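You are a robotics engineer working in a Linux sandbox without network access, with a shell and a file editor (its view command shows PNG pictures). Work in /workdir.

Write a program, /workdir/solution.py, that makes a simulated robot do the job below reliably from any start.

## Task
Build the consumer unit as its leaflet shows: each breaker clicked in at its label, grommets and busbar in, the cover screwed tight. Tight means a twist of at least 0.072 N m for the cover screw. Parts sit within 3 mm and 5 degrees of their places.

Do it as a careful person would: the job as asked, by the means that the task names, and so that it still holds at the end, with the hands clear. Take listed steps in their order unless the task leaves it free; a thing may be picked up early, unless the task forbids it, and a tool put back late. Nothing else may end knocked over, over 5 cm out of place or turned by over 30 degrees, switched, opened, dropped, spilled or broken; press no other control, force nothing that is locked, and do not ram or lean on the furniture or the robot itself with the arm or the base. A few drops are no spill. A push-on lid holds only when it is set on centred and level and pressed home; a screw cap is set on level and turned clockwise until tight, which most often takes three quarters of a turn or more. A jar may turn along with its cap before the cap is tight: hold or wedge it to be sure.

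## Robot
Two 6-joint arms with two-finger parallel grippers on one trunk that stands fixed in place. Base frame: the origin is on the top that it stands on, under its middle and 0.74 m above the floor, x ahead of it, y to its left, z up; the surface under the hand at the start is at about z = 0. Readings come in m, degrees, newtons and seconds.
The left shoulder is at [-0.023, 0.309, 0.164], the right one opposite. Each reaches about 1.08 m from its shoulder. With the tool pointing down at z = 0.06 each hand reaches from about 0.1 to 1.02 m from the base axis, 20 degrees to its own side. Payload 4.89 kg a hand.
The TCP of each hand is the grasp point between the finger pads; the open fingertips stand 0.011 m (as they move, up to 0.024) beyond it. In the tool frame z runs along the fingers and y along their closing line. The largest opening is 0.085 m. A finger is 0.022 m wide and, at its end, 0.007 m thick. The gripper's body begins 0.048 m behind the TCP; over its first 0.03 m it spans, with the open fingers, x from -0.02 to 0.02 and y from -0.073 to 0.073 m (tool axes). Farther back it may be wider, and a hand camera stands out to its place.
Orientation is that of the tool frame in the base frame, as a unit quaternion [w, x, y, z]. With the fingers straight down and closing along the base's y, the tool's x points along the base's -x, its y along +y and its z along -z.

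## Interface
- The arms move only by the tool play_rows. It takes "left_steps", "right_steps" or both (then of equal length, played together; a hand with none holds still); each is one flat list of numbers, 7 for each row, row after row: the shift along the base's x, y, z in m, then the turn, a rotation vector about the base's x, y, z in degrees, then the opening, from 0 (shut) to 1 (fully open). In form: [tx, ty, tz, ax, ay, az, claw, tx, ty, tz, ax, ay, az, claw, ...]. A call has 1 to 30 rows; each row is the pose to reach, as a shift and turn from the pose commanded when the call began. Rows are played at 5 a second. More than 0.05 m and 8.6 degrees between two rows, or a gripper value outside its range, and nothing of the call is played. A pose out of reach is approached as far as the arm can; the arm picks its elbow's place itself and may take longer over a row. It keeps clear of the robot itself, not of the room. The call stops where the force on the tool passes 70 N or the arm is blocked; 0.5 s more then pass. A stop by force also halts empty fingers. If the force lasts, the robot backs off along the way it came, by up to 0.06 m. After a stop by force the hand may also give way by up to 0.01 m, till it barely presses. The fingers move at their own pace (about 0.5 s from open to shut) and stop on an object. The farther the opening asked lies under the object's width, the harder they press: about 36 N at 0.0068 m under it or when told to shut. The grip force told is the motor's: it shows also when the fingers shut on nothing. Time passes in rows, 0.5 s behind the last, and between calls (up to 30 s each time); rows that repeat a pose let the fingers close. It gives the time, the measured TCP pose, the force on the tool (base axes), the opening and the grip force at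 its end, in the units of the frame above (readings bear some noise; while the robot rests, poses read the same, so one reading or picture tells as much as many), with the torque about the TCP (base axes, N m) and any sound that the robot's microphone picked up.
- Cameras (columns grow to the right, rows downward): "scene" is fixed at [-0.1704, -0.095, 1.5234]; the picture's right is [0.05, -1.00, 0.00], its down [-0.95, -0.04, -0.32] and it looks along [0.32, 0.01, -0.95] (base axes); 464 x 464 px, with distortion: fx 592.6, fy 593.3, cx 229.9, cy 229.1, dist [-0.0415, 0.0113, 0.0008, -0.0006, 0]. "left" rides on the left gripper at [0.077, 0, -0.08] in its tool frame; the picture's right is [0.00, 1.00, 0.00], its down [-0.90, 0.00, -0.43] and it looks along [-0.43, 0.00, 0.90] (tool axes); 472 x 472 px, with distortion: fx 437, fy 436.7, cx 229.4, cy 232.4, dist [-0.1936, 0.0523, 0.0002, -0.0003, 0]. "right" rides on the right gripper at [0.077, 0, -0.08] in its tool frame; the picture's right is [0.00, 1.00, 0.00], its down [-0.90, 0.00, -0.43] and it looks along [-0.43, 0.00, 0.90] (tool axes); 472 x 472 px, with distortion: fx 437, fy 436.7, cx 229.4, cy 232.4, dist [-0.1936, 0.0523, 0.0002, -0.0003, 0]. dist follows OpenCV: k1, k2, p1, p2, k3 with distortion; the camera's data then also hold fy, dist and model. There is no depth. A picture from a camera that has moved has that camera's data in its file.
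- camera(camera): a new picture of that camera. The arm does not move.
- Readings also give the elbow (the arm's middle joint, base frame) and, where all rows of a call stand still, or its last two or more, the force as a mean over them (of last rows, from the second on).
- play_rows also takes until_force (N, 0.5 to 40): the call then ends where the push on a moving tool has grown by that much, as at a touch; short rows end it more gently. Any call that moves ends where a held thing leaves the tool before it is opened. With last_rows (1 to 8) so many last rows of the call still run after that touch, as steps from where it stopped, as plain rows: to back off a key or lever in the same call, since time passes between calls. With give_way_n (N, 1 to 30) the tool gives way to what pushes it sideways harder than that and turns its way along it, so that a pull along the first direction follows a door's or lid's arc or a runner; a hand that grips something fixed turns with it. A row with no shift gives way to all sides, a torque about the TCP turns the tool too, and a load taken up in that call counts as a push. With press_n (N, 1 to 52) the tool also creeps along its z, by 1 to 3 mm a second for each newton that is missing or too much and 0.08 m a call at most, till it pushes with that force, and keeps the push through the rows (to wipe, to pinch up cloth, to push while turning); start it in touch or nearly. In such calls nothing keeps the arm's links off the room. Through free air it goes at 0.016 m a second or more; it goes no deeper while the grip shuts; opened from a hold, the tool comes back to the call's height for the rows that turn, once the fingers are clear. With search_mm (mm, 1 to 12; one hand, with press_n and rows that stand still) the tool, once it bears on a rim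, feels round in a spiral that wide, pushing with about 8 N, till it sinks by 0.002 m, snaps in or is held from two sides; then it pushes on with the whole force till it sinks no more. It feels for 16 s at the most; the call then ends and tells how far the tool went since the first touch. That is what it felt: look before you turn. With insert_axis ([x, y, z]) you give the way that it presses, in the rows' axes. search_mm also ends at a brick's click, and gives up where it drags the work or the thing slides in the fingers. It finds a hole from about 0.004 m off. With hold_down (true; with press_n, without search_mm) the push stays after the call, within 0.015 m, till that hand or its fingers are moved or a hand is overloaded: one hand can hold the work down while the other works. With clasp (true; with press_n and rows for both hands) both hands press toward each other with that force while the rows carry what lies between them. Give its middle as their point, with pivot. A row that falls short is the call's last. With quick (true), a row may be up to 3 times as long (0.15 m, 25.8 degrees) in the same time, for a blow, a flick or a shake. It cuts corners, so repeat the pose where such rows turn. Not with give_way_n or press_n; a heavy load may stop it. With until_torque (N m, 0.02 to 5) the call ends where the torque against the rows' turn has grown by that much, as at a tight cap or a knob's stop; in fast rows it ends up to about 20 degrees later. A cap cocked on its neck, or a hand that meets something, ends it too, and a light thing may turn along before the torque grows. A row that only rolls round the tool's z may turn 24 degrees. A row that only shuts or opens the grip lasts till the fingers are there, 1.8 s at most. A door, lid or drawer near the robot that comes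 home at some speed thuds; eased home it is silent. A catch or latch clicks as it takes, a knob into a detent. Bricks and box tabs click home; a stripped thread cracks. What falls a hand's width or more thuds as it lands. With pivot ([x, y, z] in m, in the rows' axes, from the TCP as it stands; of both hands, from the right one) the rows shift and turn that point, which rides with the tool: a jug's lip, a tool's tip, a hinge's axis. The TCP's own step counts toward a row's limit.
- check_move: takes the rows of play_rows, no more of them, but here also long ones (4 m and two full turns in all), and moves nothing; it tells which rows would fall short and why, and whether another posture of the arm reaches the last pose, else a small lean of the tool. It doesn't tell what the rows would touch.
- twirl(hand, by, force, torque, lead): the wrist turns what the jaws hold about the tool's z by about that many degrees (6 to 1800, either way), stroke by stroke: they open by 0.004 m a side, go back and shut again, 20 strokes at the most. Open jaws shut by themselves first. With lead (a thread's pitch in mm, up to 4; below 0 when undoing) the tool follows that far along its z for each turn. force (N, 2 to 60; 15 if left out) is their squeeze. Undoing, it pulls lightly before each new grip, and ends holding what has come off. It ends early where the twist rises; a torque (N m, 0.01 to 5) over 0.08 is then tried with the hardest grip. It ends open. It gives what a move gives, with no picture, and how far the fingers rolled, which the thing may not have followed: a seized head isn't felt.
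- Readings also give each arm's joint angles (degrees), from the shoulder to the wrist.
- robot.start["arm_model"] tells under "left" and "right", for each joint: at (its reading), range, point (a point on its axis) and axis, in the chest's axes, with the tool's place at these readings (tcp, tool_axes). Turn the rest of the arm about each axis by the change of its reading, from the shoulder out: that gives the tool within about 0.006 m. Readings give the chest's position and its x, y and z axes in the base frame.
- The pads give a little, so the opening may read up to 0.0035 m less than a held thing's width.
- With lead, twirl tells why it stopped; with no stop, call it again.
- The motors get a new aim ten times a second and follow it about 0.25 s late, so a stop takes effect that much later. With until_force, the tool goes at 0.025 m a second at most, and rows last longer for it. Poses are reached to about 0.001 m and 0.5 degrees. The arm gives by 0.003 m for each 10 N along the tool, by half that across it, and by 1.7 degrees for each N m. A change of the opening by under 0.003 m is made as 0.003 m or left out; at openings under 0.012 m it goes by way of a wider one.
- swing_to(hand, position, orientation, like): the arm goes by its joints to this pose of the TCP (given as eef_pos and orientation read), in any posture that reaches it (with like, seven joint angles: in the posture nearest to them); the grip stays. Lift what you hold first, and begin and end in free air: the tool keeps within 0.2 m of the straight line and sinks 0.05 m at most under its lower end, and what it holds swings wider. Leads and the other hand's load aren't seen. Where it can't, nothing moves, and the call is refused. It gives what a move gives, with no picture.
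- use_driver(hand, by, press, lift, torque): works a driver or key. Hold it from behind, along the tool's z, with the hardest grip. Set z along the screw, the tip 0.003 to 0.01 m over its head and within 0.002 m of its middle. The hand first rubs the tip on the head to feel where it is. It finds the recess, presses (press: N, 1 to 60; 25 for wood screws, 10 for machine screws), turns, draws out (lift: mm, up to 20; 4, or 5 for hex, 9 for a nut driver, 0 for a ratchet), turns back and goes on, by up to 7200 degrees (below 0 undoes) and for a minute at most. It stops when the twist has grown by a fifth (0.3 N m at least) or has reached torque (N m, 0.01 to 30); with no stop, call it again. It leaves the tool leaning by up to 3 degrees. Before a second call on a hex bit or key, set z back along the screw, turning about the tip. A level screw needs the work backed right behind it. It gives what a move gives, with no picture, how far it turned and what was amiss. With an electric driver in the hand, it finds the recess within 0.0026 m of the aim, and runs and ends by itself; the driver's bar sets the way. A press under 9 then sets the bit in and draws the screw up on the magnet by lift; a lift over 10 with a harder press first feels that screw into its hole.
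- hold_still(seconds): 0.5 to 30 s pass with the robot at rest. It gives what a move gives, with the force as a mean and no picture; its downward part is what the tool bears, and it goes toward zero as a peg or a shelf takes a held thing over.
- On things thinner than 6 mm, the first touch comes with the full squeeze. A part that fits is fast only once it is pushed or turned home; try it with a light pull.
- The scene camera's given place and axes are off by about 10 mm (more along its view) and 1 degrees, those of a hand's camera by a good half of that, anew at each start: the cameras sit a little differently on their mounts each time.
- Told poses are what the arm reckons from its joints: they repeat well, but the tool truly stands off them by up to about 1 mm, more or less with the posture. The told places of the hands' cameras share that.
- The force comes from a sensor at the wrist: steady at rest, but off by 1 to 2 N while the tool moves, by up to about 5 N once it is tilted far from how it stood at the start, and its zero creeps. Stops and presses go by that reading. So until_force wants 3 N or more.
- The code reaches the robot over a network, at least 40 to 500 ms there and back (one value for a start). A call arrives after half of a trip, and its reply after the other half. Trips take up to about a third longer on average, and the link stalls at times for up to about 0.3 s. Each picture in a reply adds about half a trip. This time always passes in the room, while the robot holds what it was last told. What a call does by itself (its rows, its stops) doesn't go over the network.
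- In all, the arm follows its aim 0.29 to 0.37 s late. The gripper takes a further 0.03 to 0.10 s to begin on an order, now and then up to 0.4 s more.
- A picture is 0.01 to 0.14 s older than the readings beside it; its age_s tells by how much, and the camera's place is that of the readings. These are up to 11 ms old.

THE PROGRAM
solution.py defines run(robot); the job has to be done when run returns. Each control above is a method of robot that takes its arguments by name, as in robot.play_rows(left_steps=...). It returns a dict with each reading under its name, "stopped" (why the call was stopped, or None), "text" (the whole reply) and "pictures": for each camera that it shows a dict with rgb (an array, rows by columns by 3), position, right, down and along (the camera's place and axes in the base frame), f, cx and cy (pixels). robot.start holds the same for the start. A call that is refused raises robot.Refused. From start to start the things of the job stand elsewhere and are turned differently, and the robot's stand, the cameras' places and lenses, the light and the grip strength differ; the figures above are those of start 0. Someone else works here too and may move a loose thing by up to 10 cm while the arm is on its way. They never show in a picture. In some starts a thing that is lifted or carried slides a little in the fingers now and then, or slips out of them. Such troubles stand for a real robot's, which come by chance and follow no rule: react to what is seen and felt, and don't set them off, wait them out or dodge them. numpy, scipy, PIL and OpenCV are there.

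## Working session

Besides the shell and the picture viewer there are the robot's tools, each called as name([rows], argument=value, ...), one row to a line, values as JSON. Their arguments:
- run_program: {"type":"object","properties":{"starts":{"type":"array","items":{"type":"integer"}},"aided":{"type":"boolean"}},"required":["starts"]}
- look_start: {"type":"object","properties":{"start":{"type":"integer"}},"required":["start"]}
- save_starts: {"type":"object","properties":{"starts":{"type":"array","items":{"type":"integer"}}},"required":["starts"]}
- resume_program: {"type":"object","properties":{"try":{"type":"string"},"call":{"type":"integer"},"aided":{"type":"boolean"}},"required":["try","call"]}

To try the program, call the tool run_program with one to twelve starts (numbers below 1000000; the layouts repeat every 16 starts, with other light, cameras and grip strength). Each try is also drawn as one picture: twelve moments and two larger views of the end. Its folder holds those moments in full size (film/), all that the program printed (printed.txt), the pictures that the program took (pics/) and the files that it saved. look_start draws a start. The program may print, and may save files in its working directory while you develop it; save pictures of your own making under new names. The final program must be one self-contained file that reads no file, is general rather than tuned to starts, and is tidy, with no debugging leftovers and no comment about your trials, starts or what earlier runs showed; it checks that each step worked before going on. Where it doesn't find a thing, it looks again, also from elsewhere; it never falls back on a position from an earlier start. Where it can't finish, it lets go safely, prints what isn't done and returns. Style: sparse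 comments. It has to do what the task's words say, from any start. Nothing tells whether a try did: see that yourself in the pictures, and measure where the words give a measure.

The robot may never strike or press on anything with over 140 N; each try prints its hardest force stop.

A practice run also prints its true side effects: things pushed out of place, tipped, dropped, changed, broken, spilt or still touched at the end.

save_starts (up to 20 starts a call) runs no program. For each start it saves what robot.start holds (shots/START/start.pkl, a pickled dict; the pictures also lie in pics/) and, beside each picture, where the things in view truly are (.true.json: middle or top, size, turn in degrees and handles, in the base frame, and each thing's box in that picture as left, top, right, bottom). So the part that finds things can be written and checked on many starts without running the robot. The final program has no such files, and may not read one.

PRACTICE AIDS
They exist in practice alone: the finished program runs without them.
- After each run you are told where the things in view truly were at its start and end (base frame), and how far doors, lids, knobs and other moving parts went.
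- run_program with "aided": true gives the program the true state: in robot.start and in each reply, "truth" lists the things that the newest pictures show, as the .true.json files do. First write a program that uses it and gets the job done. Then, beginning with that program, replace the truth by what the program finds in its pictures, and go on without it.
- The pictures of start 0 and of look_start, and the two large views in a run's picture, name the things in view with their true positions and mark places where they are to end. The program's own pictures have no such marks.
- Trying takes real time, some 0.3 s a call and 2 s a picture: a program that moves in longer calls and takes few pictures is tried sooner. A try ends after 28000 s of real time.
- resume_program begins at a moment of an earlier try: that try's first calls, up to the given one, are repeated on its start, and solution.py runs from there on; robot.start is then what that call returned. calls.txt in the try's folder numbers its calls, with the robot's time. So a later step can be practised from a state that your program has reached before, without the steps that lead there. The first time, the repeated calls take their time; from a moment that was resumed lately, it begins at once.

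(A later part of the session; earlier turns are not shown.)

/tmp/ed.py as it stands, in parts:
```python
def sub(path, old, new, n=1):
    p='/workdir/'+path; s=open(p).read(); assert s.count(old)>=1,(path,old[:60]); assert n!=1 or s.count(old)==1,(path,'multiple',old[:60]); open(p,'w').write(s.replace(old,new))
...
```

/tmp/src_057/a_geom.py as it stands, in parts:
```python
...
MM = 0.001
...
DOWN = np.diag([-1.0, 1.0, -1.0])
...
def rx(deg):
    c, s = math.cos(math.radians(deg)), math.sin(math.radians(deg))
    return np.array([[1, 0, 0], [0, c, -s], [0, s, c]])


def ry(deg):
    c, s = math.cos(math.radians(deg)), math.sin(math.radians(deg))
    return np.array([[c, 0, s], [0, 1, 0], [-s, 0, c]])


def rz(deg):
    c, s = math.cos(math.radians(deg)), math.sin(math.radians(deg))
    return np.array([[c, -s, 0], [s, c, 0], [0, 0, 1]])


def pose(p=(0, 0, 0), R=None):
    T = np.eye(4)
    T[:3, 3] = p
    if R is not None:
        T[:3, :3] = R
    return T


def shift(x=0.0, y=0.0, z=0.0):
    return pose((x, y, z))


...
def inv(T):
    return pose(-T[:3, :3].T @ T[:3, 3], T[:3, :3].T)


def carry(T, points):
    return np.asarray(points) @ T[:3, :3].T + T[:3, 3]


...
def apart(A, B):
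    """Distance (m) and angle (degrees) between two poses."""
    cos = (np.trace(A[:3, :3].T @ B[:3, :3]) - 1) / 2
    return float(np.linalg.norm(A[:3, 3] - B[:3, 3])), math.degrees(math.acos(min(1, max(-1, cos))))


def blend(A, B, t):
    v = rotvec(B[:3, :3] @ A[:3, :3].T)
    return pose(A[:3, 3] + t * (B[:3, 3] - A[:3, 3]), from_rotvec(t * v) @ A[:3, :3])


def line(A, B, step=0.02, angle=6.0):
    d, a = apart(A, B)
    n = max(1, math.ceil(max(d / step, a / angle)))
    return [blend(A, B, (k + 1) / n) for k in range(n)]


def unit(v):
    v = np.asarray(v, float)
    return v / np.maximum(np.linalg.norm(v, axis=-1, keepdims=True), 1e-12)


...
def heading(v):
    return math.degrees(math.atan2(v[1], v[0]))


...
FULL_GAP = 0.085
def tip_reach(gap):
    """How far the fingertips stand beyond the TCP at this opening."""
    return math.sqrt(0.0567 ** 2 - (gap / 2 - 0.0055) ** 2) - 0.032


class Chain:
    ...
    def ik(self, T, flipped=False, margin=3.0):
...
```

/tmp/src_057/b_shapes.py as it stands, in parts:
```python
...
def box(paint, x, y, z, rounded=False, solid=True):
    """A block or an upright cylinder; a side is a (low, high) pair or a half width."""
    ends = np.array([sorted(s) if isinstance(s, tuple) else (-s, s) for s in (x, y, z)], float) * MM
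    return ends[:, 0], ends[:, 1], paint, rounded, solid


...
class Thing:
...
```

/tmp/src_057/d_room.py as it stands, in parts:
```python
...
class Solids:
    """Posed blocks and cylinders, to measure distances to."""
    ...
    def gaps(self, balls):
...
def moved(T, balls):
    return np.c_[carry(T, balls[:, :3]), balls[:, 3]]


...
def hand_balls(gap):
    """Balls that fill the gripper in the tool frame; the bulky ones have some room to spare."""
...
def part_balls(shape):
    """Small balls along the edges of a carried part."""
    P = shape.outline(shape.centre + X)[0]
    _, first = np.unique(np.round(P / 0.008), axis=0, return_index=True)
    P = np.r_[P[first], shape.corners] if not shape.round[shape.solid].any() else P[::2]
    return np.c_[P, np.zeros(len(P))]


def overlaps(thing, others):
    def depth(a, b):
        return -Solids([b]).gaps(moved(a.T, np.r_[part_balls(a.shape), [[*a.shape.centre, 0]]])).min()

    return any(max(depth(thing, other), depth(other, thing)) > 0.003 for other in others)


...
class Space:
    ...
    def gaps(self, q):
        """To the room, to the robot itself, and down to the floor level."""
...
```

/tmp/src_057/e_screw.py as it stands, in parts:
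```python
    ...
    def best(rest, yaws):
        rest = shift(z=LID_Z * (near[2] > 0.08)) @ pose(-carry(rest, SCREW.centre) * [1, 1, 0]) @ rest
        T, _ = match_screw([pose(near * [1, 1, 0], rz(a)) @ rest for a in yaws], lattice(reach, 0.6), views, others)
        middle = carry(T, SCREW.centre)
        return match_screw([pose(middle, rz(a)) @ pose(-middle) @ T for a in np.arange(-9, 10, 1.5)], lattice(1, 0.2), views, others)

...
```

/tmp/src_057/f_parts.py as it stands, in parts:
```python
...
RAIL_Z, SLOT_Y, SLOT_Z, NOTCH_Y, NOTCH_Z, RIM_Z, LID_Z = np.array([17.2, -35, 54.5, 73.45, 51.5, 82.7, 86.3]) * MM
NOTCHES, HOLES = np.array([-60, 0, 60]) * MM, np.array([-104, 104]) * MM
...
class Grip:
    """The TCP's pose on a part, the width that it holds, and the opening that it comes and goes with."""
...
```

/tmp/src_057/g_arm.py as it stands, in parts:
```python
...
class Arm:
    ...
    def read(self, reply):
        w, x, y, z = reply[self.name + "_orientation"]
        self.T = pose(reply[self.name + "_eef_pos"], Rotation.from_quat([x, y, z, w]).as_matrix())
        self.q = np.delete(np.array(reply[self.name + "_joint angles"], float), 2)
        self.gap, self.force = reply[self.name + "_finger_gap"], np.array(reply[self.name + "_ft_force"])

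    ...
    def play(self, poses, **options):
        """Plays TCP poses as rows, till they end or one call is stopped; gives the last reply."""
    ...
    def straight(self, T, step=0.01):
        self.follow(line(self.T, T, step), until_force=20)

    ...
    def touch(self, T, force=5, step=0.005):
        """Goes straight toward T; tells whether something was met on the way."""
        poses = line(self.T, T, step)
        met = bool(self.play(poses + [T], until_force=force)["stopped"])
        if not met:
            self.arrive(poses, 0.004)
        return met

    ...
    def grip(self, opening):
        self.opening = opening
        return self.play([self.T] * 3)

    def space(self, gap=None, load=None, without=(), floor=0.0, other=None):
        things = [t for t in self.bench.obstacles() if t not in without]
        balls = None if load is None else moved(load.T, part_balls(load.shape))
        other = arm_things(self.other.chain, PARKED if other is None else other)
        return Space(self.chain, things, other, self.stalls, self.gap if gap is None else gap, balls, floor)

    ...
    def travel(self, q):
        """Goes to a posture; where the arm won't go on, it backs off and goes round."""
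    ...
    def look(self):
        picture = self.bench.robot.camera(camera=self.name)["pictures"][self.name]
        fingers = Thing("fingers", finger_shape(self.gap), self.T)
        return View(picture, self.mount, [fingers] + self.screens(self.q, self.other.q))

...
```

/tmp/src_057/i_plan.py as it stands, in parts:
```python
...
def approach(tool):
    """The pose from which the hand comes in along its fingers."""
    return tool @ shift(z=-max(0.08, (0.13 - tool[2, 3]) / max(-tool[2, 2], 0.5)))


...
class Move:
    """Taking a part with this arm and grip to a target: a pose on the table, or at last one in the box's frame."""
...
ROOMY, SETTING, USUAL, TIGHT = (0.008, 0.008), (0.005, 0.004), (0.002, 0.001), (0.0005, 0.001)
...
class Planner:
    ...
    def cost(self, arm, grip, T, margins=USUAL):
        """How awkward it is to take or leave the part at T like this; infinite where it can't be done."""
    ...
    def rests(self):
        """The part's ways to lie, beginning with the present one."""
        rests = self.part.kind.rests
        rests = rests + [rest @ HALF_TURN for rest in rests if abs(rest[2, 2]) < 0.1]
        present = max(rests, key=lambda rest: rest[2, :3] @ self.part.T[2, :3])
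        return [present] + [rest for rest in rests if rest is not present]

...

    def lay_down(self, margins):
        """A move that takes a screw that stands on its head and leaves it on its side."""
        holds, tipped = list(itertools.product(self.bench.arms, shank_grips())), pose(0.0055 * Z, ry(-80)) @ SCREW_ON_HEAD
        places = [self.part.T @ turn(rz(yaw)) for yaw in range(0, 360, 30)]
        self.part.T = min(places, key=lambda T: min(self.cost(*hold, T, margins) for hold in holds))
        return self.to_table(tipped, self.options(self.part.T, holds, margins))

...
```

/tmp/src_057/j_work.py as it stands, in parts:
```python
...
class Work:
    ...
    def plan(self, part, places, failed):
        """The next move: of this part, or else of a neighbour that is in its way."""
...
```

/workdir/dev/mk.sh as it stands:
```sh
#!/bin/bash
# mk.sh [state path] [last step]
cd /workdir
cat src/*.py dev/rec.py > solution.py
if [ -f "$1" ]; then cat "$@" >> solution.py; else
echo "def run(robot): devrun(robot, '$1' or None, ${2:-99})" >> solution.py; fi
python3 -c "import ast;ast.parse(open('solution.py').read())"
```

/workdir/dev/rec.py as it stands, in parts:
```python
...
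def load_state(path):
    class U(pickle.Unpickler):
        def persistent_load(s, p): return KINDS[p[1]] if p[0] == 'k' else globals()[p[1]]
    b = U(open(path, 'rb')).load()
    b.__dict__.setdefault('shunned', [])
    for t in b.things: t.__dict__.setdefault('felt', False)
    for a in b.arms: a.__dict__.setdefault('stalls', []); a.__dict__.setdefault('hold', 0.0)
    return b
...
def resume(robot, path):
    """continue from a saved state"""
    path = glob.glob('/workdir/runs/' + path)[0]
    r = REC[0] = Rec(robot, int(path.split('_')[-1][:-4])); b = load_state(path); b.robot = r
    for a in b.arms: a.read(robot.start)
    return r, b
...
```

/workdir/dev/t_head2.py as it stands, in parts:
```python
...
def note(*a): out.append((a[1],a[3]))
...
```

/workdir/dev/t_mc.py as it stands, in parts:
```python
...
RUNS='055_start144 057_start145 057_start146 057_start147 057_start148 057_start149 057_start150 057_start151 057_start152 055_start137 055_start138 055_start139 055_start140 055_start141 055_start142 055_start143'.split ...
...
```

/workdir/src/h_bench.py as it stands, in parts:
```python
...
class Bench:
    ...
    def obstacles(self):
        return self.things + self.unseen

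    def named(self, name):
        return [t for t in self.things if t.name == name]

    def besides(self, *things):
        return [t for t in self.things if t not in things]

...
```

View /workdir/v/a.png

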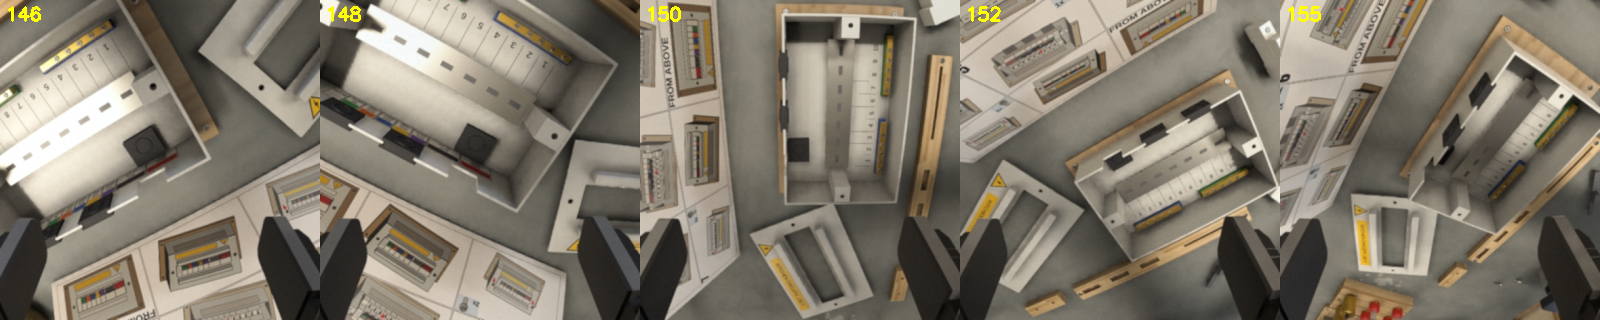

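```bash
cd /workdir; cat > /tmp/r174.py <<'E'

def run(robot):
    r, b = resume(robot, '061_start174/state_02*'); r.n = 125
    part = [t for t in b.named('grommet') if not t.done][0]
    b.things = b.besides(part)
    B = b.box.T; best = None
    def tr(a):
        a.look(); note('truth', [(t['centre'], t['yaw'], t['tilt']) for t in r.truth if 'grommet' in t['name']])
    for arm in b.arms:
        arm.opening = FULL_GAP
        sp = arm.space(0)
        for lx, ly, yaw in itertools.product((0, 8, 16), (0, 8, 16), range(0, 360, 15)):
            R = B[:3, :3] @ ry(lx) @ rx(ly) @ rz(yaw) @ DOWN
            T = pose(carry(B, [-0.058, 0.05, 0.024]), R) @ shift(z=-tip_reach(0))
            q = arm.chain.ik(T, margin=5)
            if q is None or arm.chain.ik(approach(T), margin=5) is None: continue
            g = sp.gaps(q); s = min(g[0], g[1], 0.004) - (lx + ly) * 1e-5
            if best is None or s > best[0]: best = (s, arm, T, (lx, ly, yaw, g))
    s, arm, T, info = best; note(arm.name, *info)
    arm.travel(arm.chain.ik(approach(T))); arm.way_out = arm.T; tr(arm)
    arm.grip(0)
    arm.touch(shift(z=0.006) @ T); note('met', arm.touch(shift(z=-0.006) @ T, 4, 0.001), (arm.T - T)[:3, 3] / MM, arm.force)
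    arm.touch(pose(B[:3, :3] @ [0.04, -0.008, 0]) @ arm.T, 15, 0.003); note('slid', (arm.T - T)[:3, 3] / MM, arm.force)
    arm.straight(shift(z=0.1) @ arm.T); arm.way_out = None; arm.grip(FULL_GAP); tr(arm)
E
dev/mk.sh /tmp/r174.py
```

```text
(no output)
```

resume_program(try="061_start174", call=125, aided=true)

```text
start 174: the program crashed; ended at 314 s after 1 calls; force stops 0; side effects: none; picture: runs/062_start174/film.png
truly, at the start (base frame, m): comb busbar middle [0.125, -0.204, 0.014], turned 132.0 degrees; cable grommet middle [0.118, -0.012, 0.015], turned -158.0 degrees; cable grommet middle [0.176, -0.111, 0.015], turned -113.0 degrees; cable grommet middle [0.06, -0.169, 0.015], turned -105.0 degrees; consumer unit cover middle [0.378, 0.077, 0.013], turned 113.0 degrees; main switch middle [0.414, -0.521, 0.041], turned -89.0 degrees; earth leakage breaker middle [0.216, -0.383, 0.018], turned 176.0 degrees; oven breaker middle [0.203, -0.524, 0.041], turned -82.0 degrees; hob breaker middle [0.438, -0.411, 0.041], turned -84.0 degrees; socket breaker middle [0.388, -0.582, 0.041], turned -112.0 degrees; lighting breaker middle [0.362, -0.46, 0.041], turned -96.0 degrees; blanking piece middle [0.246, -0.582, 0.036], turned -92.0 degrees; consumer unit leaflet middle [0.612, -0.16, 0.133], turned -89.0 degrees
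truly, at the end (base frame, m): comb busbar middle [0.125, -0.204, 0.014], turned 132.0 degrees; cable grommet middle [0.429, -0.214, 0.067], turned -90.0 degrees; cable grommet middle [0.41, -0.153, 0.02], turned -89.0 degrees; cable grommet middle [0.429, -0.275, 0.067], turned -90.0 degrees; consumer unit cover middle [0.378, 0.077, 0.013], turned 113.0 degrees; main switch middle [0.414, -0.521, 0.041], turned -89.0 degrees; earth leakage breaker middle [0.216, -0.383, 0.018], turned 176.0 degrees; oven breaker middle [0.203, -0.524, 0.041], turned -82.0 degrees; hob breaker middle [0.438, -0.411, 0.041], turned -84.0 degrees; socket breaker middle [0.388, -0.582, 0.041], turned -112.0 degrees; fan breaker middle [0.221, -0.465, 0.041], turned -93.0 degrees; lighting breaker middle [0.362, -0.46, 0.041], turned -96.0 degrees; blanking piece middle [0.246, -0.582, 0.036], turned -92.0 degrees; consumer unit leaflet middle [0.612, -0.16, 0.133], turned -89.0 degrees; electric cross screwdriver middle [0.56, -0.489, 0.159], turned -79.0 degrees; way bar (green end pushed in: it drives in; red: o middle [0.555, -0.49, 0.108], slid to 0.005 (shut -0.005, open 0.005)
truly, parts that move: way bar (green end pushed in: it drives in; red: o slides from -5 (shut) to 5 (open) mm: 5 at the start, 5 to 5 on the way, 5 at the end
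Traceback (most recent call last):
  File "solution.py", line 2577, in run
    arm.travel(arm.chain.ik(approach(T))); arm.way_out = arm.T; tr(arm)
    ~~~~~~~~~~^^^^^^^^^^^^^^^^^^^^^^^^^^^
  File "solution.py", line 1526, in travel
    self.other.travel(PARKED)
    ~~~~~~~~~~~~~~~~~^^^^^^^^
  File "solution.py", line 1523, in travel
    self.straight(self.way_out)
    ~~~~~~~~~~~~~^^^^^^^^^^^^^^
  File "solution.py", line 1463, in straight
    self.follow(line(self.T, T, step), until_force=20)
    ~~~~~~~~~~~^^^^^^^^^^^^^^^^^^^^^^^^^^^^^^^^^^^^^^^
  File "solution.py", line 1460, in follow
    self.arrive(poses, 0.008)
    ~~~~~~~~~~~^^^^^^^^^^^^^^
  File "solution.py", line 1455, in arrive
    raise Stalled(f"the {self.name} hand fell short")
<run_path>.Stalled: the right hand fell short
```

```bash
cd /workdir; cat runs/062_start174/notes.txt | cut -c1-200; cut -c1-220 runs/062_start174/log.txt
```

```text
125 left 0 8 105 [0.0, 0.11, 0.02]
126 STALL [2.1, -5.8, 107.7, 96.0, 86.3, -175.0] 
126 314.2 play_rows right 26 {'until_force': 20} [0.4701, -0.2553, 0.2557] [-0.2, 0.4, -0.6] 0.0852 
```

```bash
cd /workdir; sed -i 's/arm.opening = FULL_GAP$/arm.opening = FULL_GAP; arm.way_out = None/' /tmp/r174.py; dev/mk.sh /tmp/r174.py
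```

```text
(no output)
```

resume_program(try="061_start174", call=125, aided=true)

```text
start 174: the program ran to its end; ended at 342 s after 10 calls; force stops 0; side effects: none; picture: runs/063_start174/film.png
truly, at the start (base frame, m): comb busbar middle [0.125, -0.204, 0.014], turned 132.0 degrees; cable grommet middle [0.118, -0.012, 0.015], turned -158.0 degrees; cable grommet middle [0.176, -0.111, 0.015], turned -113.0 degrees; cable grommet middle [0.06, -0.169, 0.015], turned -105.0 degrees; consumer unit cover middle [0.378, 0.077, 0.013], turned 113.0 degrees; main switch middle [0.414, -0.521, 0.041], turned -89.0 degrees; earth leakage breaker middle [0.216, -0.383, 0.018], turned 176.0 degrees; oven breaker middle [0.203, -0.524, 0.041], turned -82.0 degrees; hob breaker middle [0.438, -0.411, 0.041], turned -84.0 degrees; socket breaker middle [0.388, -0.582, 0.041], turned -112.0 degrees; lighting breaker middle [0.362, -0.46, 0.041], turned -96.0 degrees; blanking piece middle [0.246, -0.582, 0.036], turned -92.0 degrees; consumer unit leaflet middle [0.612, -0.16, 0.133], turned -89.0 degrees
truly, at the end (base frame, m): comb busbar middle [0.125, -0.204, 0.014], turned 132.0 degrees; cable grommet middle [0.429, -0.214, 0.067], turned -90.0 degrees; cable grommet middle [0.41, -0.154, 0.02], turned -89.0 degrees; cable grommet middle [0.429, -0.275, 0.067], turned -90.0 degrees; consumer unit cover middle [0.378, 0.077, 0.013], turned 113.0 degrees; main switch middle [0.414, -0.521, 0.041], turned -89.0 degrees; earth leakage breaker middle [0.216, -0.383, 0.018], turned 176.0 degrees; hob breaker middle [0.438, -0.411, 0.041], turned -84.0 degrees; socket breaker middle [0.388, -0.582, 0.041], turned -112.0 degrees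; lighting breaker middle [0.362, -0.46, 0.041], turned -96.0 degrees; cover screw middle [0.093, 0.116, 0.003], turned 71.0 degrees; consumer unit leaflet middle [0.612, -0.16, 0.133], turned -89.0 degrees; electric cross screwdriver middle [0.56, -0.489, 0.159], turned -79.0 degrees; way bar (green end pushed in: it drives in; red: o middle [0.555, -0.49, 0.108], slid to 0.005 (shut -0.005, open 0.005); tool block middle [0.561, -0.489, 0.035], turned -79.0 degrees
truly, parts that move: way bar (green end pushed in: it drives in; red: o slides from -5 (shut) to 5 (open) mm: 5 at the start, 5 to 5 on the way, 5 at the end
```

```bash
cd /workdir; cat runs/063_start174/notes.txt | cut -c1-200; cut -c1-220 runs/063_start174/log.txt
```

```text
125 left 0 8 105 [0.0, 0.11, 0.02]
128 truth [([0.429, -0.214, 0.067], -90.0, 0), ([0.41, -0.153, 0.02], -89.0, 90), ([0.429, -0.275, 0
131 met True [0.23, 0.0, 0.04] [-0.8, -0.9, 1.1]
132 slid [-8.3, -40.1, -0.4] [-0.6, 0.1, -0.1]
135 truth [([0.429, -0.214, 0.067], -90.0, 0), ([0.41, -0.154, 0.02], -89.0, 90), ([0.429, -0.275, 0
126 316.1 play_rows right 22 {} [-0.1062, -0.2492, 0.5843] [0.2, 0.3, -0.2] 0.0852 
127 321.9 play_rows left 24 {} [0.391, -0.1557, 0.1298] [-0.1, -0.2, 0.1] 0.0852 
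128 321.9 camera left 0 {'camera': 'left'}    taken
129 324.0 play_rows left 3 {} [0.3908, -0.1558, 0.1299] [-0.2, -0.3, 0.1] 0.0 
130 328.2 play_rows left 17 {'until_force': 5} [0.4027, -0.1561, 0.0549] [-0.4, 0.0, 0.9] 0.0 
131 331.1 play_rows left 14 {'until_force': 4} [0.4027, -0.1559, 0.0489] [-0.8, -0.9, 1.1] 0.0 stopped in row 11 (left hand): the force on the tool changed by as much as was asked; the commanded pose now lies on the row'
132 334.9 play_rows left 15 {'until_force': 15} [0.3942, -0.196, 0.0485] [-0.6, 0.1, -0.1] 0.0 
133 339.9 play_rows left 12 {'until_force': 20} [0.394, -0.1957, 0.1487] [-0.9, -0.4, -0.3] 0.0 
134 341.9 play_rows left 3 {} [0.394, -0.1957, 0.1486] [-0.8, -0.4, -0.3] 0.0852 
135 341.9 camera left 0 {'camera': 'left'}    taken
```

```bash
cd /workdir; python3 - <<'E'
s=open('/tmp/r174.py').read()
s=s.replace("arm.touch(pose(B[:3, :3] @ [0.04, -0.008, 0]) @ arm.T, 15, 0.003);","arm.play([arm.T] * 4 + line(arm.T, pose(B[:3, :3] @ [0.04, -0.008, 0]) @ arm.T, 0.003), press_n=4, insert_axis=[0, 0, -1]);")
open('/tmp/r174.py','w').write(s)
E
dev/mk.sh /tmp/r174.py
```

```text
(no output)
```

resume_program(try="061_start174", call=125, aided=true)

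```text
start 174: the program ran to its end; ended at 343 s after 10 calls; force stops 0; side effects: none; picture: runs/064_start174/film.png
truly, at the start (base frame, m): comb busbar middle [0.125, -0.204, 0.014], turned 132.0 degrees; cable grommet middle [0.118, -0.012, 0.015], turned -158.0 degrees; cable grommet middle [0.176, -0.111, 0.015], turned -113.0 degrees; cable grommet middle [0.06, -0.169, 0.015], turned -105.0 degrees; consumer unit cover middle [0.378, 0.077, 0.013], turned 113.0 degrees; main switch middle [0.414, -0.521, 0.041], turned -89.0 degrees; earth leakage breaker middle [0.216, -0.383, 0.018], turned 176.0 degrees; oven breaker middle [0.203, -0.524, 0.041], turned -82.0 degrees; hob breaker middle [0.438, -0.411, 0.041], turned -84.0 degrees; socket breaker middle [0.388, -0.582, 0.041], turned -112.0 degrees; lighting breaker middle [0.362, -0.46, 0.041], turned -96.0 degrees; blanking piece middle [0.246, -0.582, 0.036], turned -92.0 degrees; consumer unit leaflet middle [0.612, -0.16, 0.133], turned -89.0 degrees
truly, at the end (base frame, m): comb busbar middle [0.125, -0.204, 0.014], turned 132.0 degrees; cable grommet middle [0.429, -0.214, 0.067], turned -90.0 degrees; cable grommet middle [0.411, -0.155, 0.02], turned -90.0 degrees; cable grommet middle [0.429, -0.275, 0.067], turned -90.0 degrees; consumer unit cover middle [0.378, 0.077, 0.013], turned 113.0 degrees; main switch middle [0.414, -0.521, 0.041], turned -89.0 degrees; earth leakage breaker middle [0.216, -0.383, 0.018], turned 176.0 degrees; hob breaker middle [0.438, -0.411, 0.041], turned -84.0 degrees; socket breaker middle [0.388, -0.582, 0.041], turned -112.0 degrees; lighting breaker middle [0.362, -0.46, 0.041], turned -96.0 degrees; cover screw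 middle [0.093, 0.116, 0.003], turned 71.0 degrees; consumer unit leaflet middle [0.612, -0.16, 0.133], turned -89.0 degrees; way bar (green end pushed in: it drives in; red: o middle [0.555, -0.49, 0.108], slid to 0.005 (shut -0.005, open 0.005); electric cross screwdriver middle [0.56, -0.489, 0.159], turned -79.0 degrees; tool block middle [0.561, -0.489, 0.035], turned -79.0 degrees
truly, parts that move: way bar (green end pushed in: it drives in; red: o slides from -5 (shut) to 5 (open) mm: 5 at the start, 5 to 5 on the way, 5 at the end
```

```bash
cd /workdir; cat runs/064_start174/notes.txt | cut -c1-200; cut -c1-420 runs/064_start174/log.txt | sed -n 7,8p
```

```text
125 left 0 8 105 [0.0, 0.11, 0.02]
128 truth [([0.429, -0.214, 0.067], -90.0, 0), ([0.41, -0.153, 0.02], -89.0, 90), ([0.429, -0.275, 0
131 met True [-0.07, 0.1, 0.04] [-0.5, -0.5, 1.4]
132 slid [-7.7, -40.2, -8.7] [-0.8, 1.7, 4.2]
135 truth [([0.429, -0.214, 0.067], -90.0, 0), ([0.411, -0.155, 0.02], -90.0, 90), ([0.429, -0.275, 
132 335.4 play_rows left 18 {'press_n': 4, 'insert_axis': [0, 0, -1]} [0.3948, -0.1961, 0.0402] [-0.8, 1.7, 4.2] 0.0 
133 340.4 play_rows left 11 {'until_force': 20} [0.3944, -0.1959, 0.138] [-0.4, -0.8, 0.0] 0.0 
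```

```bash
cd /workdir; python3 - <<'E'
exec(open('/tmp/ed.py').read())
sub('src/i_plan.py','''    def lay_down(self, margins):''','''    def pokes(self, way):
        """Where the shut fingers can stand, low behind the part, to push it this way; the upright ones first."""
        part, hand = self.part, hand_balls(0)
        solids, low = Solids([part]), carry(part.T, part.shape.corners)[:, 2].min()
        leans = [rz(0)] + [rz(a) @ ry(lean) for lean in (12, 24, 36) for a in range(0, 360, 45)]
        for lean, roll in itertools.product(leans, range(0, 360, 30)):
            tool = pose(part.middle, lean @ rz(heading(way) + roll) @ DOWN) @ shift(z=-tip_reach(0))
            tool = shift(z=low + 0.002 - moved(tool, hand)[:, 2].min()) @ tool
            while (gap := solids.gaps(moved(tool, hand)).min()) < 0.003:
                tool = pose((gap - 0.004) * way) @ tool
            yield Grip(inv(part.T) @ tool, 0.0, 0.004, 0, False)

    def shove(self):
        """A move that pushes a part, where it lies low and hemmed in, to where the hand has more room."""
        part, room = self.part, Solids([t for t in self.bench.obstacles() if t is not self.part])
        balls = moved(shift(z=0.002) @ part.T, part_balls(part.shape))

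        def headroom(step):
            return np.minimum(room.gaps(moved(pose(part.middle + step), np.array([(0, 0, 0.03, 0.04), (0, 0, 0.07, 0.08)]))), 0).sum()

        def slides(step):
            return room.gaps(moved(pose(step), balls)).min() > min(room.gaps(balls).min(), 0) - MM

        steps = [step for a in range(0, 360, 15) for step in itertools.takewhile(slides, np.outer(np.arange(1, 6) / 100, rz(a)[:, 0]))]
        steps = [step for step in steps if balls[:, 2].min() < 0.03 and headroom(step) > headroom(0 * Z) + 0.005]
        for step in sorted(steps, key=headroom, reverse=True):
            target = pose(step + 0.003 * unit(step)) @ part.T
            for grip, arm in itertools.product(self.pokes(unit(step)), self.bench.arms):
                if all(self.cost(arm, grip, T, TIGHT) < np.inf for T in (part.T, target, blend(part.T, target, 0.5))):
                    return Move(0, arm, grip, target, False)
        return None

    def lay_down(self, margins):''')
E
cat > dev/t_mcb.py <<'E'
from t_det import *
from t_mc import RUNS
def case(seed):
    rng=np.random.default_rng(seed); run=RUNS[seed%16]; k=int(rng.choice([1,2,3,1,2,3,4,5,6,7,8,9,10,11]))
    fs=glob.glob(f'/workdir/runs/{run}/state_{k-1:02d}_*')
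    if not fs: return None
    b=load_state(fs[0]); L=b.labels
    for a in b.arms: a.stalls=[]
    if k<=3:
        p=next(t for t in b.named('grommet') if not t.done); places=[shift(x,NOTCH_Y,NOTCH_Z) for x in NOTCHES]
        taken=[inv(b.box.T)@t.T for t in b.named('grommet') if t.done]; places=[q for q in places if all(apart(q,T)[0]>MM for T in taken)]
    else: n=list(L)[k-4]; p=b.named(n)[0]; places=[shift(L[n],0,RAIL_Z)]
    sol=Solids([t for t in b.obstacles() if t is not p])
    for _ in range(2000):
        rest=p.kind.rests[int(rng.choice([0,1,1] if k<=3 else [0,1,1,2]))]; rest=pose(-carry(rest,p.shape.centre)*[1,1,0])@rest
        z=rng.choice([.0142,.0142,.0217]); x,y=rng.uniform(-.1,.1),rng.uniform(-.07,.07)
        if z>.02 and abs(y)>.017: continue
        T=b.box.T@pose((x,y,z),rz(rng.uniform(0,360)))@rest
        if sol.gaps(moved(shift(z=.001)@T,part_balls(p.shape))).min()>0.0003 and not overlaps(Thing('',p.shape,T),[t for t in b.obstacles() if t is not p]): p.T=T; return b,p,places,run,k
if __name__=='__main__':
  for seed in range(int(sys.argv[1]),int(sys.argv[2])):
    c=case(seed)
    if not c: continue
    b,p,places,run,k=c; t=time.time(); W=Work(b); w=''; T=inv(b.box.T)@p.T; m0=(carry(T,p.shape.centre)/MM).round().tolist()
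    for j in range(4):
        try: th,m=W.plan(p,places,[]); w+=':'+m.arm.name[0]+('' if m.grip in th.kind.grips else '*')+f'({m.cost:.1f})'; break
        except Trouble:
            t1=time.time(); m=Planner(b,p).shove()
            if not m: w+=':NONE(%.0f s)'%(time.time()-t1); break
            w+=':shove%s(%.0f s)'%(((inv(b.box.T)[:3,:3]@(m.target-p.T)[:3,3])[:2]/MM).round().tolist(),time.time()-t1); p.T=m.target
    print(seed,k,p.name[:6],m0,T[2,:3].round().tolist(),w,'%.0f s'%(time.time()-t),flush=True)
E
cd dev; export OMP_NUM_THREADS=1 OPENBLAS_NUM_THREADS=1; (python3 t_mcb.py 0 100 > /tmp/mb0.txt 2>&1 &) ; (python3 t_mcb.py 100 200 > /tmp/mb1.txt 2>&1 &); sleep 560; cat /tmp/mb?.txt
```

```text
0 9 fan br [73.0, 9.0, 62.0] [-0.0, -0.0, 1.0] :r(0.5) 1 s
1 4 main s [28.0, -17.0, 62.0] [0.0, 0.0, 1.0] :l(0.3) 1 s
2 9 fan br [-3.0, 55.0, 54.0] [-0.0, -0.0, 1.0] :r(-0.2) 3 s
3 9 fan br [98.0, -37.0, 55.0] [0.0, 1.0, 0.0] :r(2.6) 8 s
4 8 socket [67.0, 7.0, 62.0] [-0.0, -0.0, 1.0] :r(0.5) 1 s
5 7 hob br [50.0, 11.0, 63.0] [0.0, 1.0, 0.0] :r(1.7) 6 s
6 4 main s [37.0, -15.0, 63.0] [-0.0, 1.0, 0.0] :l(1.3) 1 s
7 11 blanki [66.0, 55.0, 55.0] [-0.0, 1.0, 0.0] :r(2.6) 8 s
8 8 socket [69.0, -7.0, 62.0] [-0.0, 0.0, 1.0] :r(0.5) 1 s
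9 3 gromme [83.0, 50.0, 29.0] [0.0, 0.0, 1.0] :r*(10.3) 20 s
10 8 socket [45.0, -44.0, 55.0] [-0.0, 1.0, 0.0] :l(2.1) 7 s
11 2 gromme [-19.0, -36.0, 29.0] [0.0, -0.0, 1.0] :r(1.9) 2 s
12 6 oven b [34.0, 63.0, 23.0] [-1.0, -0.0, 0.0] :r*(9.3) 4 s
13 10 lighti [98.0, 64.0, 54.0] [-0.0, -0.0, 1.0] :r*(6.8) 6 s
14 3 gromme [57.0, 41.0, 19.0] [-0.0, 1.0, -0.0] :r*(10.2) 17 s
15 11 blanki [-47.0, 56.0, 50.0] [-0.0, -0.0, 1.0] :r(1.1) 1 s
16 5 earth  [47.0, 3.0, 62.0] [-0.0, 0.0, 1.0] :r(1.8) 1 s
17 8 socket [63.0, -14.0, 62.0] [0.0, 0.0, 1.0] :r(0.3) 2 s
18 10 lighti [68.0, 54.0, 55.0] [-0.0, 1.0, 0.0] :r(2.0) 9 s
19 6 oven b [29.0, 6.0, 63.0] [0.0, 1.0, 0.0] :r(2.2) 6 s
20 10 lighti [-89.0, 67.0, 54.0] [0.0, 0.0, 1.0] :l*(7.1) 7 s
21 2 gromme [-58.0, 50.0, 19.0] [0.0, 1.0, 0.0] :l*(12.2) 21 s
22 8 socket [41.0, 50.0, 55.0] [-0.0, 1.0, 0.0] :r(2.3) 7 s
23 1 gromme [-97.0, 46.0, 29.0] [0.0, 0.0, 1.0] :NONE(9 s) 41 s
24 3 gromme [15.0, 1.0, 37.0] [0.0, -0.0, 1.0] :l(0.3) 2 s
25 5 earth  [29.0, 16.0, 62.0] [0.0, -0.0, 1.0] :l(0.3) 1 s
26 10 lighti [77.0, 6.0, 62.0] [-0.0, 0.0, 1.0] :r(0.5) 1 s
27 1 gromme [-46.0, 41.0, 19.0] [-0.0, 1.0, 0.0] :l*(6.5) 19 s
28 7 hob br [35.0, 9.0, 63.0] [0.0, 1.0, 0.0] :r(1.7) 8 s
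29 11 blanki [-2.0, 53.0, 50.0] [-0.0, 0.0, 1.0] :r(1.1) 1 s
30 2 gromme [-82.0, 13.0, 37.0] [-0.0, -0.0, 1.0] :r(20.9) 3 s
31 5 earth  [50.0, -15.0, 39.0] [-1.0, -0.0, 0.0] :r*(28.1) 4 s
32 10 lighti [67.0, -47.0, 55.0] [-0.0, 1.0, 0.0] :l(22.7) 8 s
33 10 lighti [70.0, 41.0, 54.0] [-0.0, 0.0, 1.0] :r(0.7) 2 s
34 1 gromme [-67.0, -1.0, 26.0] [0.0, 1.0, 0.0] :r*(6.4) 17 s
35 2 gromme [81.0, 44.0, 29.0] [0.0, 0.0, 1.0] :r*(9.9) 17 s
36 3 gromme [7.0, 53.0, 19.0] [0.0, 1.0, 0.0] :l*(6.6) 10 s
37 3 gromme [-78.0, 49.0, 19.0] [0.0, 1.0, 0.0] :shove[-13.0, -3.0](5 s):NONE(2 s) 39 s
38 1 gromme [34.0, -14.0, 26.0] [-0.0, 1.0, 0.0] :r*(7.2) 22 s
39 11 blanki [-99.0, 55.0, 55.0] [-0.0, 1.0, 0.0] :r(3.0) 8 s
40 5 earth  [-26.0, 4.0, 62.0] [0.0, -0.0, 1.0] :l(0.3) 1 s
41 7 hob br [17.0, 39.0, 55.0] [0.0, 1.0, 0.0] :r(0.8) 1 s
42 2 gromme [65.0, -8.0, 26.0] [0.0, 1.0, 0.0] :r*(6.3) 12 s
43 5 earth  [13.0, 37.0, 55.0] [0.0, 1.0, 0.0] :r(2.4) 5 s
44 7 hob br [1.0, -61.0, 55.0] [0.0, 1.0, 0.0] :l(2.6) 7 s
45 10 lighti [3.0, 58.0, 54.0] [0.0, -0.0, 1.0] :r(-0.2) 3 s
46 5 earth  [23.0, 2.0, 63.0] [-0.0, 1.0, 0.0] :l(0.8) 1 s
47 2 gromme [-60.0, 50.0, 19.0] [0.0, 1.0, 0.0] :l*(10.3) 23 s
48 2 gromme [18.0, 4.0, 26.0] [-0.0, 1.0, 0.0] :l(0.9) 11 s
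49 1 gromme [70.0, -15.0, 26.0] [-0.0, 1.0, 0.0] :l*(8.9) 19 s
50 8 socket [41.0, 26.0, 55.0] [-0.0, 1.0, 0.0] :r*(5.6) 6 s
51 3 gromme [47.0, 15.0, 26.0] [0.0, 1.0, 0.0] :r*(6.6) 7 s
52 11 blanki [80.0, 50.0, 50.0] [-0.0, 0.0, 1.0] :r*(7.2) 7 s
53 8 socket [56.0, 56.0, 23.0] [-1.0, 0.0, 0.0] :r*(34.4) 11 s
54 2 gromme [36.0, 46.0, 19.0] [0.0, 1.0, 0.0] :l*(10.3) 15 s
55 11 blanki [26.0, 53.0, 50.0] [0.0, 0.0, 1.0] :r(1.1) 1 s
56 3 gromme [-19.0, -39.0, 29.0] [0.0, -0.0, 1.0] :l(-0.2) 3 s
57 1 gromme [-31.0, 42.0, 19.0] [0.0, 1.0, 0.0] :r*(6.5) 19 s
58 5 earth  [35.0, -13.0, 63.0] [0.0, 1.0, 0.0] :r(1.3) 1 s
59 9 fan br [70.0, 2.0, 62.0] [0.0, -0.0, 1.0] :r(0.5) 1 s
60 3 gromme [-5.0, 10.0, 26.0] [0.0, 1.0, 0.0] :l(0.9) 10 s
61 3 gromme [-76.0, 27.0, 29.0] [0.0, 0.0, 1.0] :l(0.7) 2 s
62 4 main s [39.0, 16.0, 63.0] [-0.0, 1.0, 0.0] :l(1.5) 1 s
63 4 main s [52.0, 9.0, 63.0] [0.0, 1.0, 0.0] :l(1.8) 8 s
64 5 earth  [66.0, -6.0, 62.0] [0.0, 0.0, 1.0] :r(0.3) 1 s
65 3 gromme [-25.0, -38.0, 29.0] [-0.0, -0.0, 1.0] :r*(6.4) 10 s
67 8 socket [64.0, 57.0, 55.0] [0.0, 1.0, 0.0] :r(1.8) 6 s
68 4 main s [65.0, -8.0, 62.0] [0.0, 0.0, 1.0] :r(0.3) 1 s
69 1 gromme [63.0, 6.0, 26.0] [-0.0, 1.0, 0.0] :r*(6.2) 15 s
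100 8 socket [56.0, 3.0, 63.0] [-0.0, 1.0, 0.0] :r(1.8) 7 s
101 2 gromme [57.0, 13.0, 26.0] [-0.0, 1.0, 0.0] :r*(7.0) 12 s
102 4 main s [46.0, 3.0, 62.0] [-0.0, 0.0, 1.0] :r(1.5) 1 s
103 5 earth  [55.0, -17.0, 62.0] [-0.0, -0.0, 1.0] :r(0.3) 1 s
104 7 hob br [46.0, 1.0, 62.0] [0.0, 0.0, 1.0] :l(2.0) 1 s
105 1 gromme [20.0, 40.0, 29.0] [0.0, 0.0, 1.0] :l(0.4) 3 s
106 5 earth  [14.0, -14.0, 63.0] [-0.0, 1.0, 0.0] :r(1.7) 6 s
107 2 gromme [-7.0, -8.0, 37.0] [-0.0, 0.0, 1.0] :r(0.3) 2 s
108 1 gromme [-24.0, 45.0, 29.0] [0.0, -0.0, 1.0] :r*(6.6) 18 s
109 5 earth  [27.0, 15.0, 39.0] [-1.0, 0.0, 0.0] :r(0.1) 1 s
110 6 oven b [27.0, -1.0, 30.0] [-1.0, -0.0, 0.0] :l*(10.2) 7 s
111 4 main s [-37.0, 7.0, 63.0] [-0.0, 1.0, 0.0] :l(1.3) 1 s
112 3 gromme [-1.0, 46.0, 19.0] [0.0, 1.0, 0.0] :r*(6.3) 8 s
113 2 gromme [-71.0, 15.0, 37.0] [0.0, -0.0, 1.0] :r(-0.1) 3 s
114 3 gromme [29.0, -9.0, 37.0] [-0.0, 0.0, 1.0] :r(0.3) 2 s
115 6 oven b [29.0, 39.0, 54.0] [-0.0, 0.0, 1.0] :l(1.0) 1 s
116 1 gromme [91.0, 63.0, 29.0] [-0.0, -0.0, 1.0] :r(25.6) 30 s
117 2 gromme [72.0, -26.0, 29.0] [0.0, -0.0, 1.0] :r*(5.9) 13 s
118 3 gromme [-85.0, 42.0, 29.0] [-0.0, -0.0, 1.0] :l*(9.5) 13 s
119 3 gromme [-64.0, -37.0, 29.0] [-0.0, 0.0, 1.0] :l*(7.1) 10 s
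120 2 gromme [-76.0, 52.0, 29.0] [0.0, 0.0, 1.0] :l*(9.9) 19 s
121 1 gromme [-11.0, -16.0, 37.0] [-0.0, -0.0, 1.0] :l(0.3) 4 s
122 10 lighti [76.0, 3.0, 63.0] [0.0, 1.0, 0.0] :r(2.1) 8 s
123 1 gromme [-54.0, 42.0, 19.0] [-0.0, 1.0, 0.0] :l*(9.9) 27 s
124 10 lighti [49.0, 53.0, 55.0] [-0.0, 1.0, 0.0] :r(2.0) 9 s
125 4 main s [-56.0, 46.0, 54.0] [-0.0, 0.0, 1.0] :l(0.7) 1 s
126 2 gromme [-4.0, -45.0, 29.0] [0.0, 0.0, 1.0] :r(1.8) 2 s
127 5 earth  [43.0, 43.0, 54.0] [0.0, 0.0, 1.0] :r(0.4) 1 s
128 7 hob br [72.0, 7.0, 63.0] [0.0, 1.0, 0.0] :r(1.7) 6 s
129 5 earth  [45.0, -10.0, 63.0] [0.0, 1.0, 0.0] :l(1.9) 6 s
130 8 socket [55.0, 0.0, 62.0] [-0.0, -0.0, 1.0] :r(0.2) 2 s
131 4 main s [-23.0, -8.0, 62.0] [-0.0, -0.0, 1.0] :l(0.3) 1 s
132 9 fan br [58.0, -13.0, 63.0] [-0.0, 1.0, 0.0] :r(1.8) 7 s
133 5 earth  [-5.0, 44.0, 55.0] [0.0, 1.0, 0.0] :r(2.5) 5 s
134 8 socket [70.0, -33.0, 55.0] [0.0, 1.0, 0.0] :r(22.6) 7 s
135 4 main s [23.0, -8.0, 62.0] [0.0, -0.0, 1.0] :l(0.3) 1 s
136 11 blanki [97.0, 48.0, 55.0] [0.0, 1.0, 0.0] :r(2.5) 9 s
137 4 main s [19.0, -5.0, 63.0] [0.0, 1.0, 0.0] :r(0.7) 1 s
138 7 hob br [-6.0, 55.0, 54.0] [-0.0, -0.0, 1.0] :r(1.2) 1 s
139 4 main s [52.0, -4.0, 62.0] [-0.0, -0.0, 1.0] :r(0.3) 1 s
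140 6 oven b [66.0, -4.0, 63.0] [0.0, 1.0, 0.0] :r(1.7) 6 s
141 3 gromme [3.0, 42.0, 19.0] [0.0, 1.0, 0.0] :r*(8.6) 11 s
142 1 gromme [-54.0, -34.0, 29.0] [0.0, 0.0, 1.0] :r(1.8) 3 s
143 10 lighti [98.0, 35.0, 55.0] [0.0, 1.0, 0.0] :r(22.7) 10 s
144 2 gromme [88.0, 45.0, 29.0] [-0.0, -0.0, 1.0] :r*(9.8) 18 s
145 5 earth  [64.0, 42.0, 55.0] [-0.0, 1.0, 0.0] :r(2.6) 7 s
146 10 lighti [-51.0, 55.0, 55.0] [0.0, 1.0, 0.0] :r(2.2) 9 s
147 1 gromme [-89.0, 57.0, 29.0] [0.0, 0.0, 1.0] :l(23.5) 32 s
148 2 gromme [-46.0, -4.0, 26.0] [0.0, 1.0, 0.0] :l*(6.3) 14 s
149 2 gromme [-9.0, 9.0, 26.0] [-0.0, 1.0, 0.0] :l(1.0) 11 s
150 5 earth  [-35.0, 9.0, 62.0] [-0.0, -0.0, 1.0] :l(0.5) 1 s
151 8 socket [60.0, 10.0, 62.0] [-0.0, -0.0, 1.0] :r(0.5) 1 s
152 7 hob br [96.0, 46.0, 55.0] [0.0, 1.0, 0.0] :r(2.6) 7 s
153 7 hob br [45.0, 44.0, 54.0] [0.0, 0.0, 1.0] :l(0.6) 1 s
154 2 gromme [-75.0, 43.0, 19.0] [0.0, 1.0, 0.0] :NONE(1 s) 22 s
155 2 gromme [41.0, 9.0, 37.0] [0.0, 0.0, 1.0] :r(0.7) 2 s
156 11 blanki [75.0, 56.0, 55.0] [-0.0, 1.0, 0.0] :r(2.4) 9 s
157 1 gromme [72.0, 40.0, 29.0] [0.0, 0.0, 1.0] :l*(8.6) 21 s
158 3 gromme [12.0, -36.0, 19.0] [-0.0, 1.0, 0.0] :r(0.9) 12 s
159 10 lighti [37.0, 56.0, 55.0] [0.0, 1.0, 0.0] :r(2.0) 11 s
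160 1 gromme [1.0, -11.0, 26.0] [0.0, 1.0, 0.0] :r*(6.2) 19 s
161 11 blanki [68.0, 54.0, 55.0] [-0.0, 1.0, 0.0] :r(2.5) 10 s
162 5 earth  [-1.0, -17.0, 63.0] [-0.0, 1.0, 0.0] :r(0.6) 1 s
163 4 main s [14.0, 42.0, 55.0] [0.0, 1.0, 0.0] :l(2.5) 5 s
164 5 earth  [41.0, -10.0, 63.0] [-0.0, 1.0, 0.0] :l(0.8) 1 s
165 6 oven b [37.0, 6.0, 63.0] [0.0, 1.0, 0.0] :r(1.7) 7 s
166 10 lighti [55.0, 48.0, 54.0] [0.0, 0.0, 1.0] :r(-0.0) 3 s
167 8 socket [14.0, 54.0, 54.0] [-0.0, -0.0, 1.0] :r(1.1) 0 s
168 3 gromme [63.0, 43.0, 29.0] [0.0, -0.0, 1.0] :l(-0.0) 2 s
169 10 lighti [65.0, 51.0, 55.0] [0.0, 1.0, 0.0] :r(2.6) 9 s
170 9 fan br [67.0, 16.0, 62.0] [-0.0, 0.0, 1.0] :r(0.5) 1 s
171 9 fan br [51.0, -9.0, 63.0] [0.0, 1.0, 0.0] :r(1.7) 8 s
172 2 gromme [69.0, 50.0, 19.0] [-0.0, 1.0, 0.0] :r*(13.6) 20 s
```

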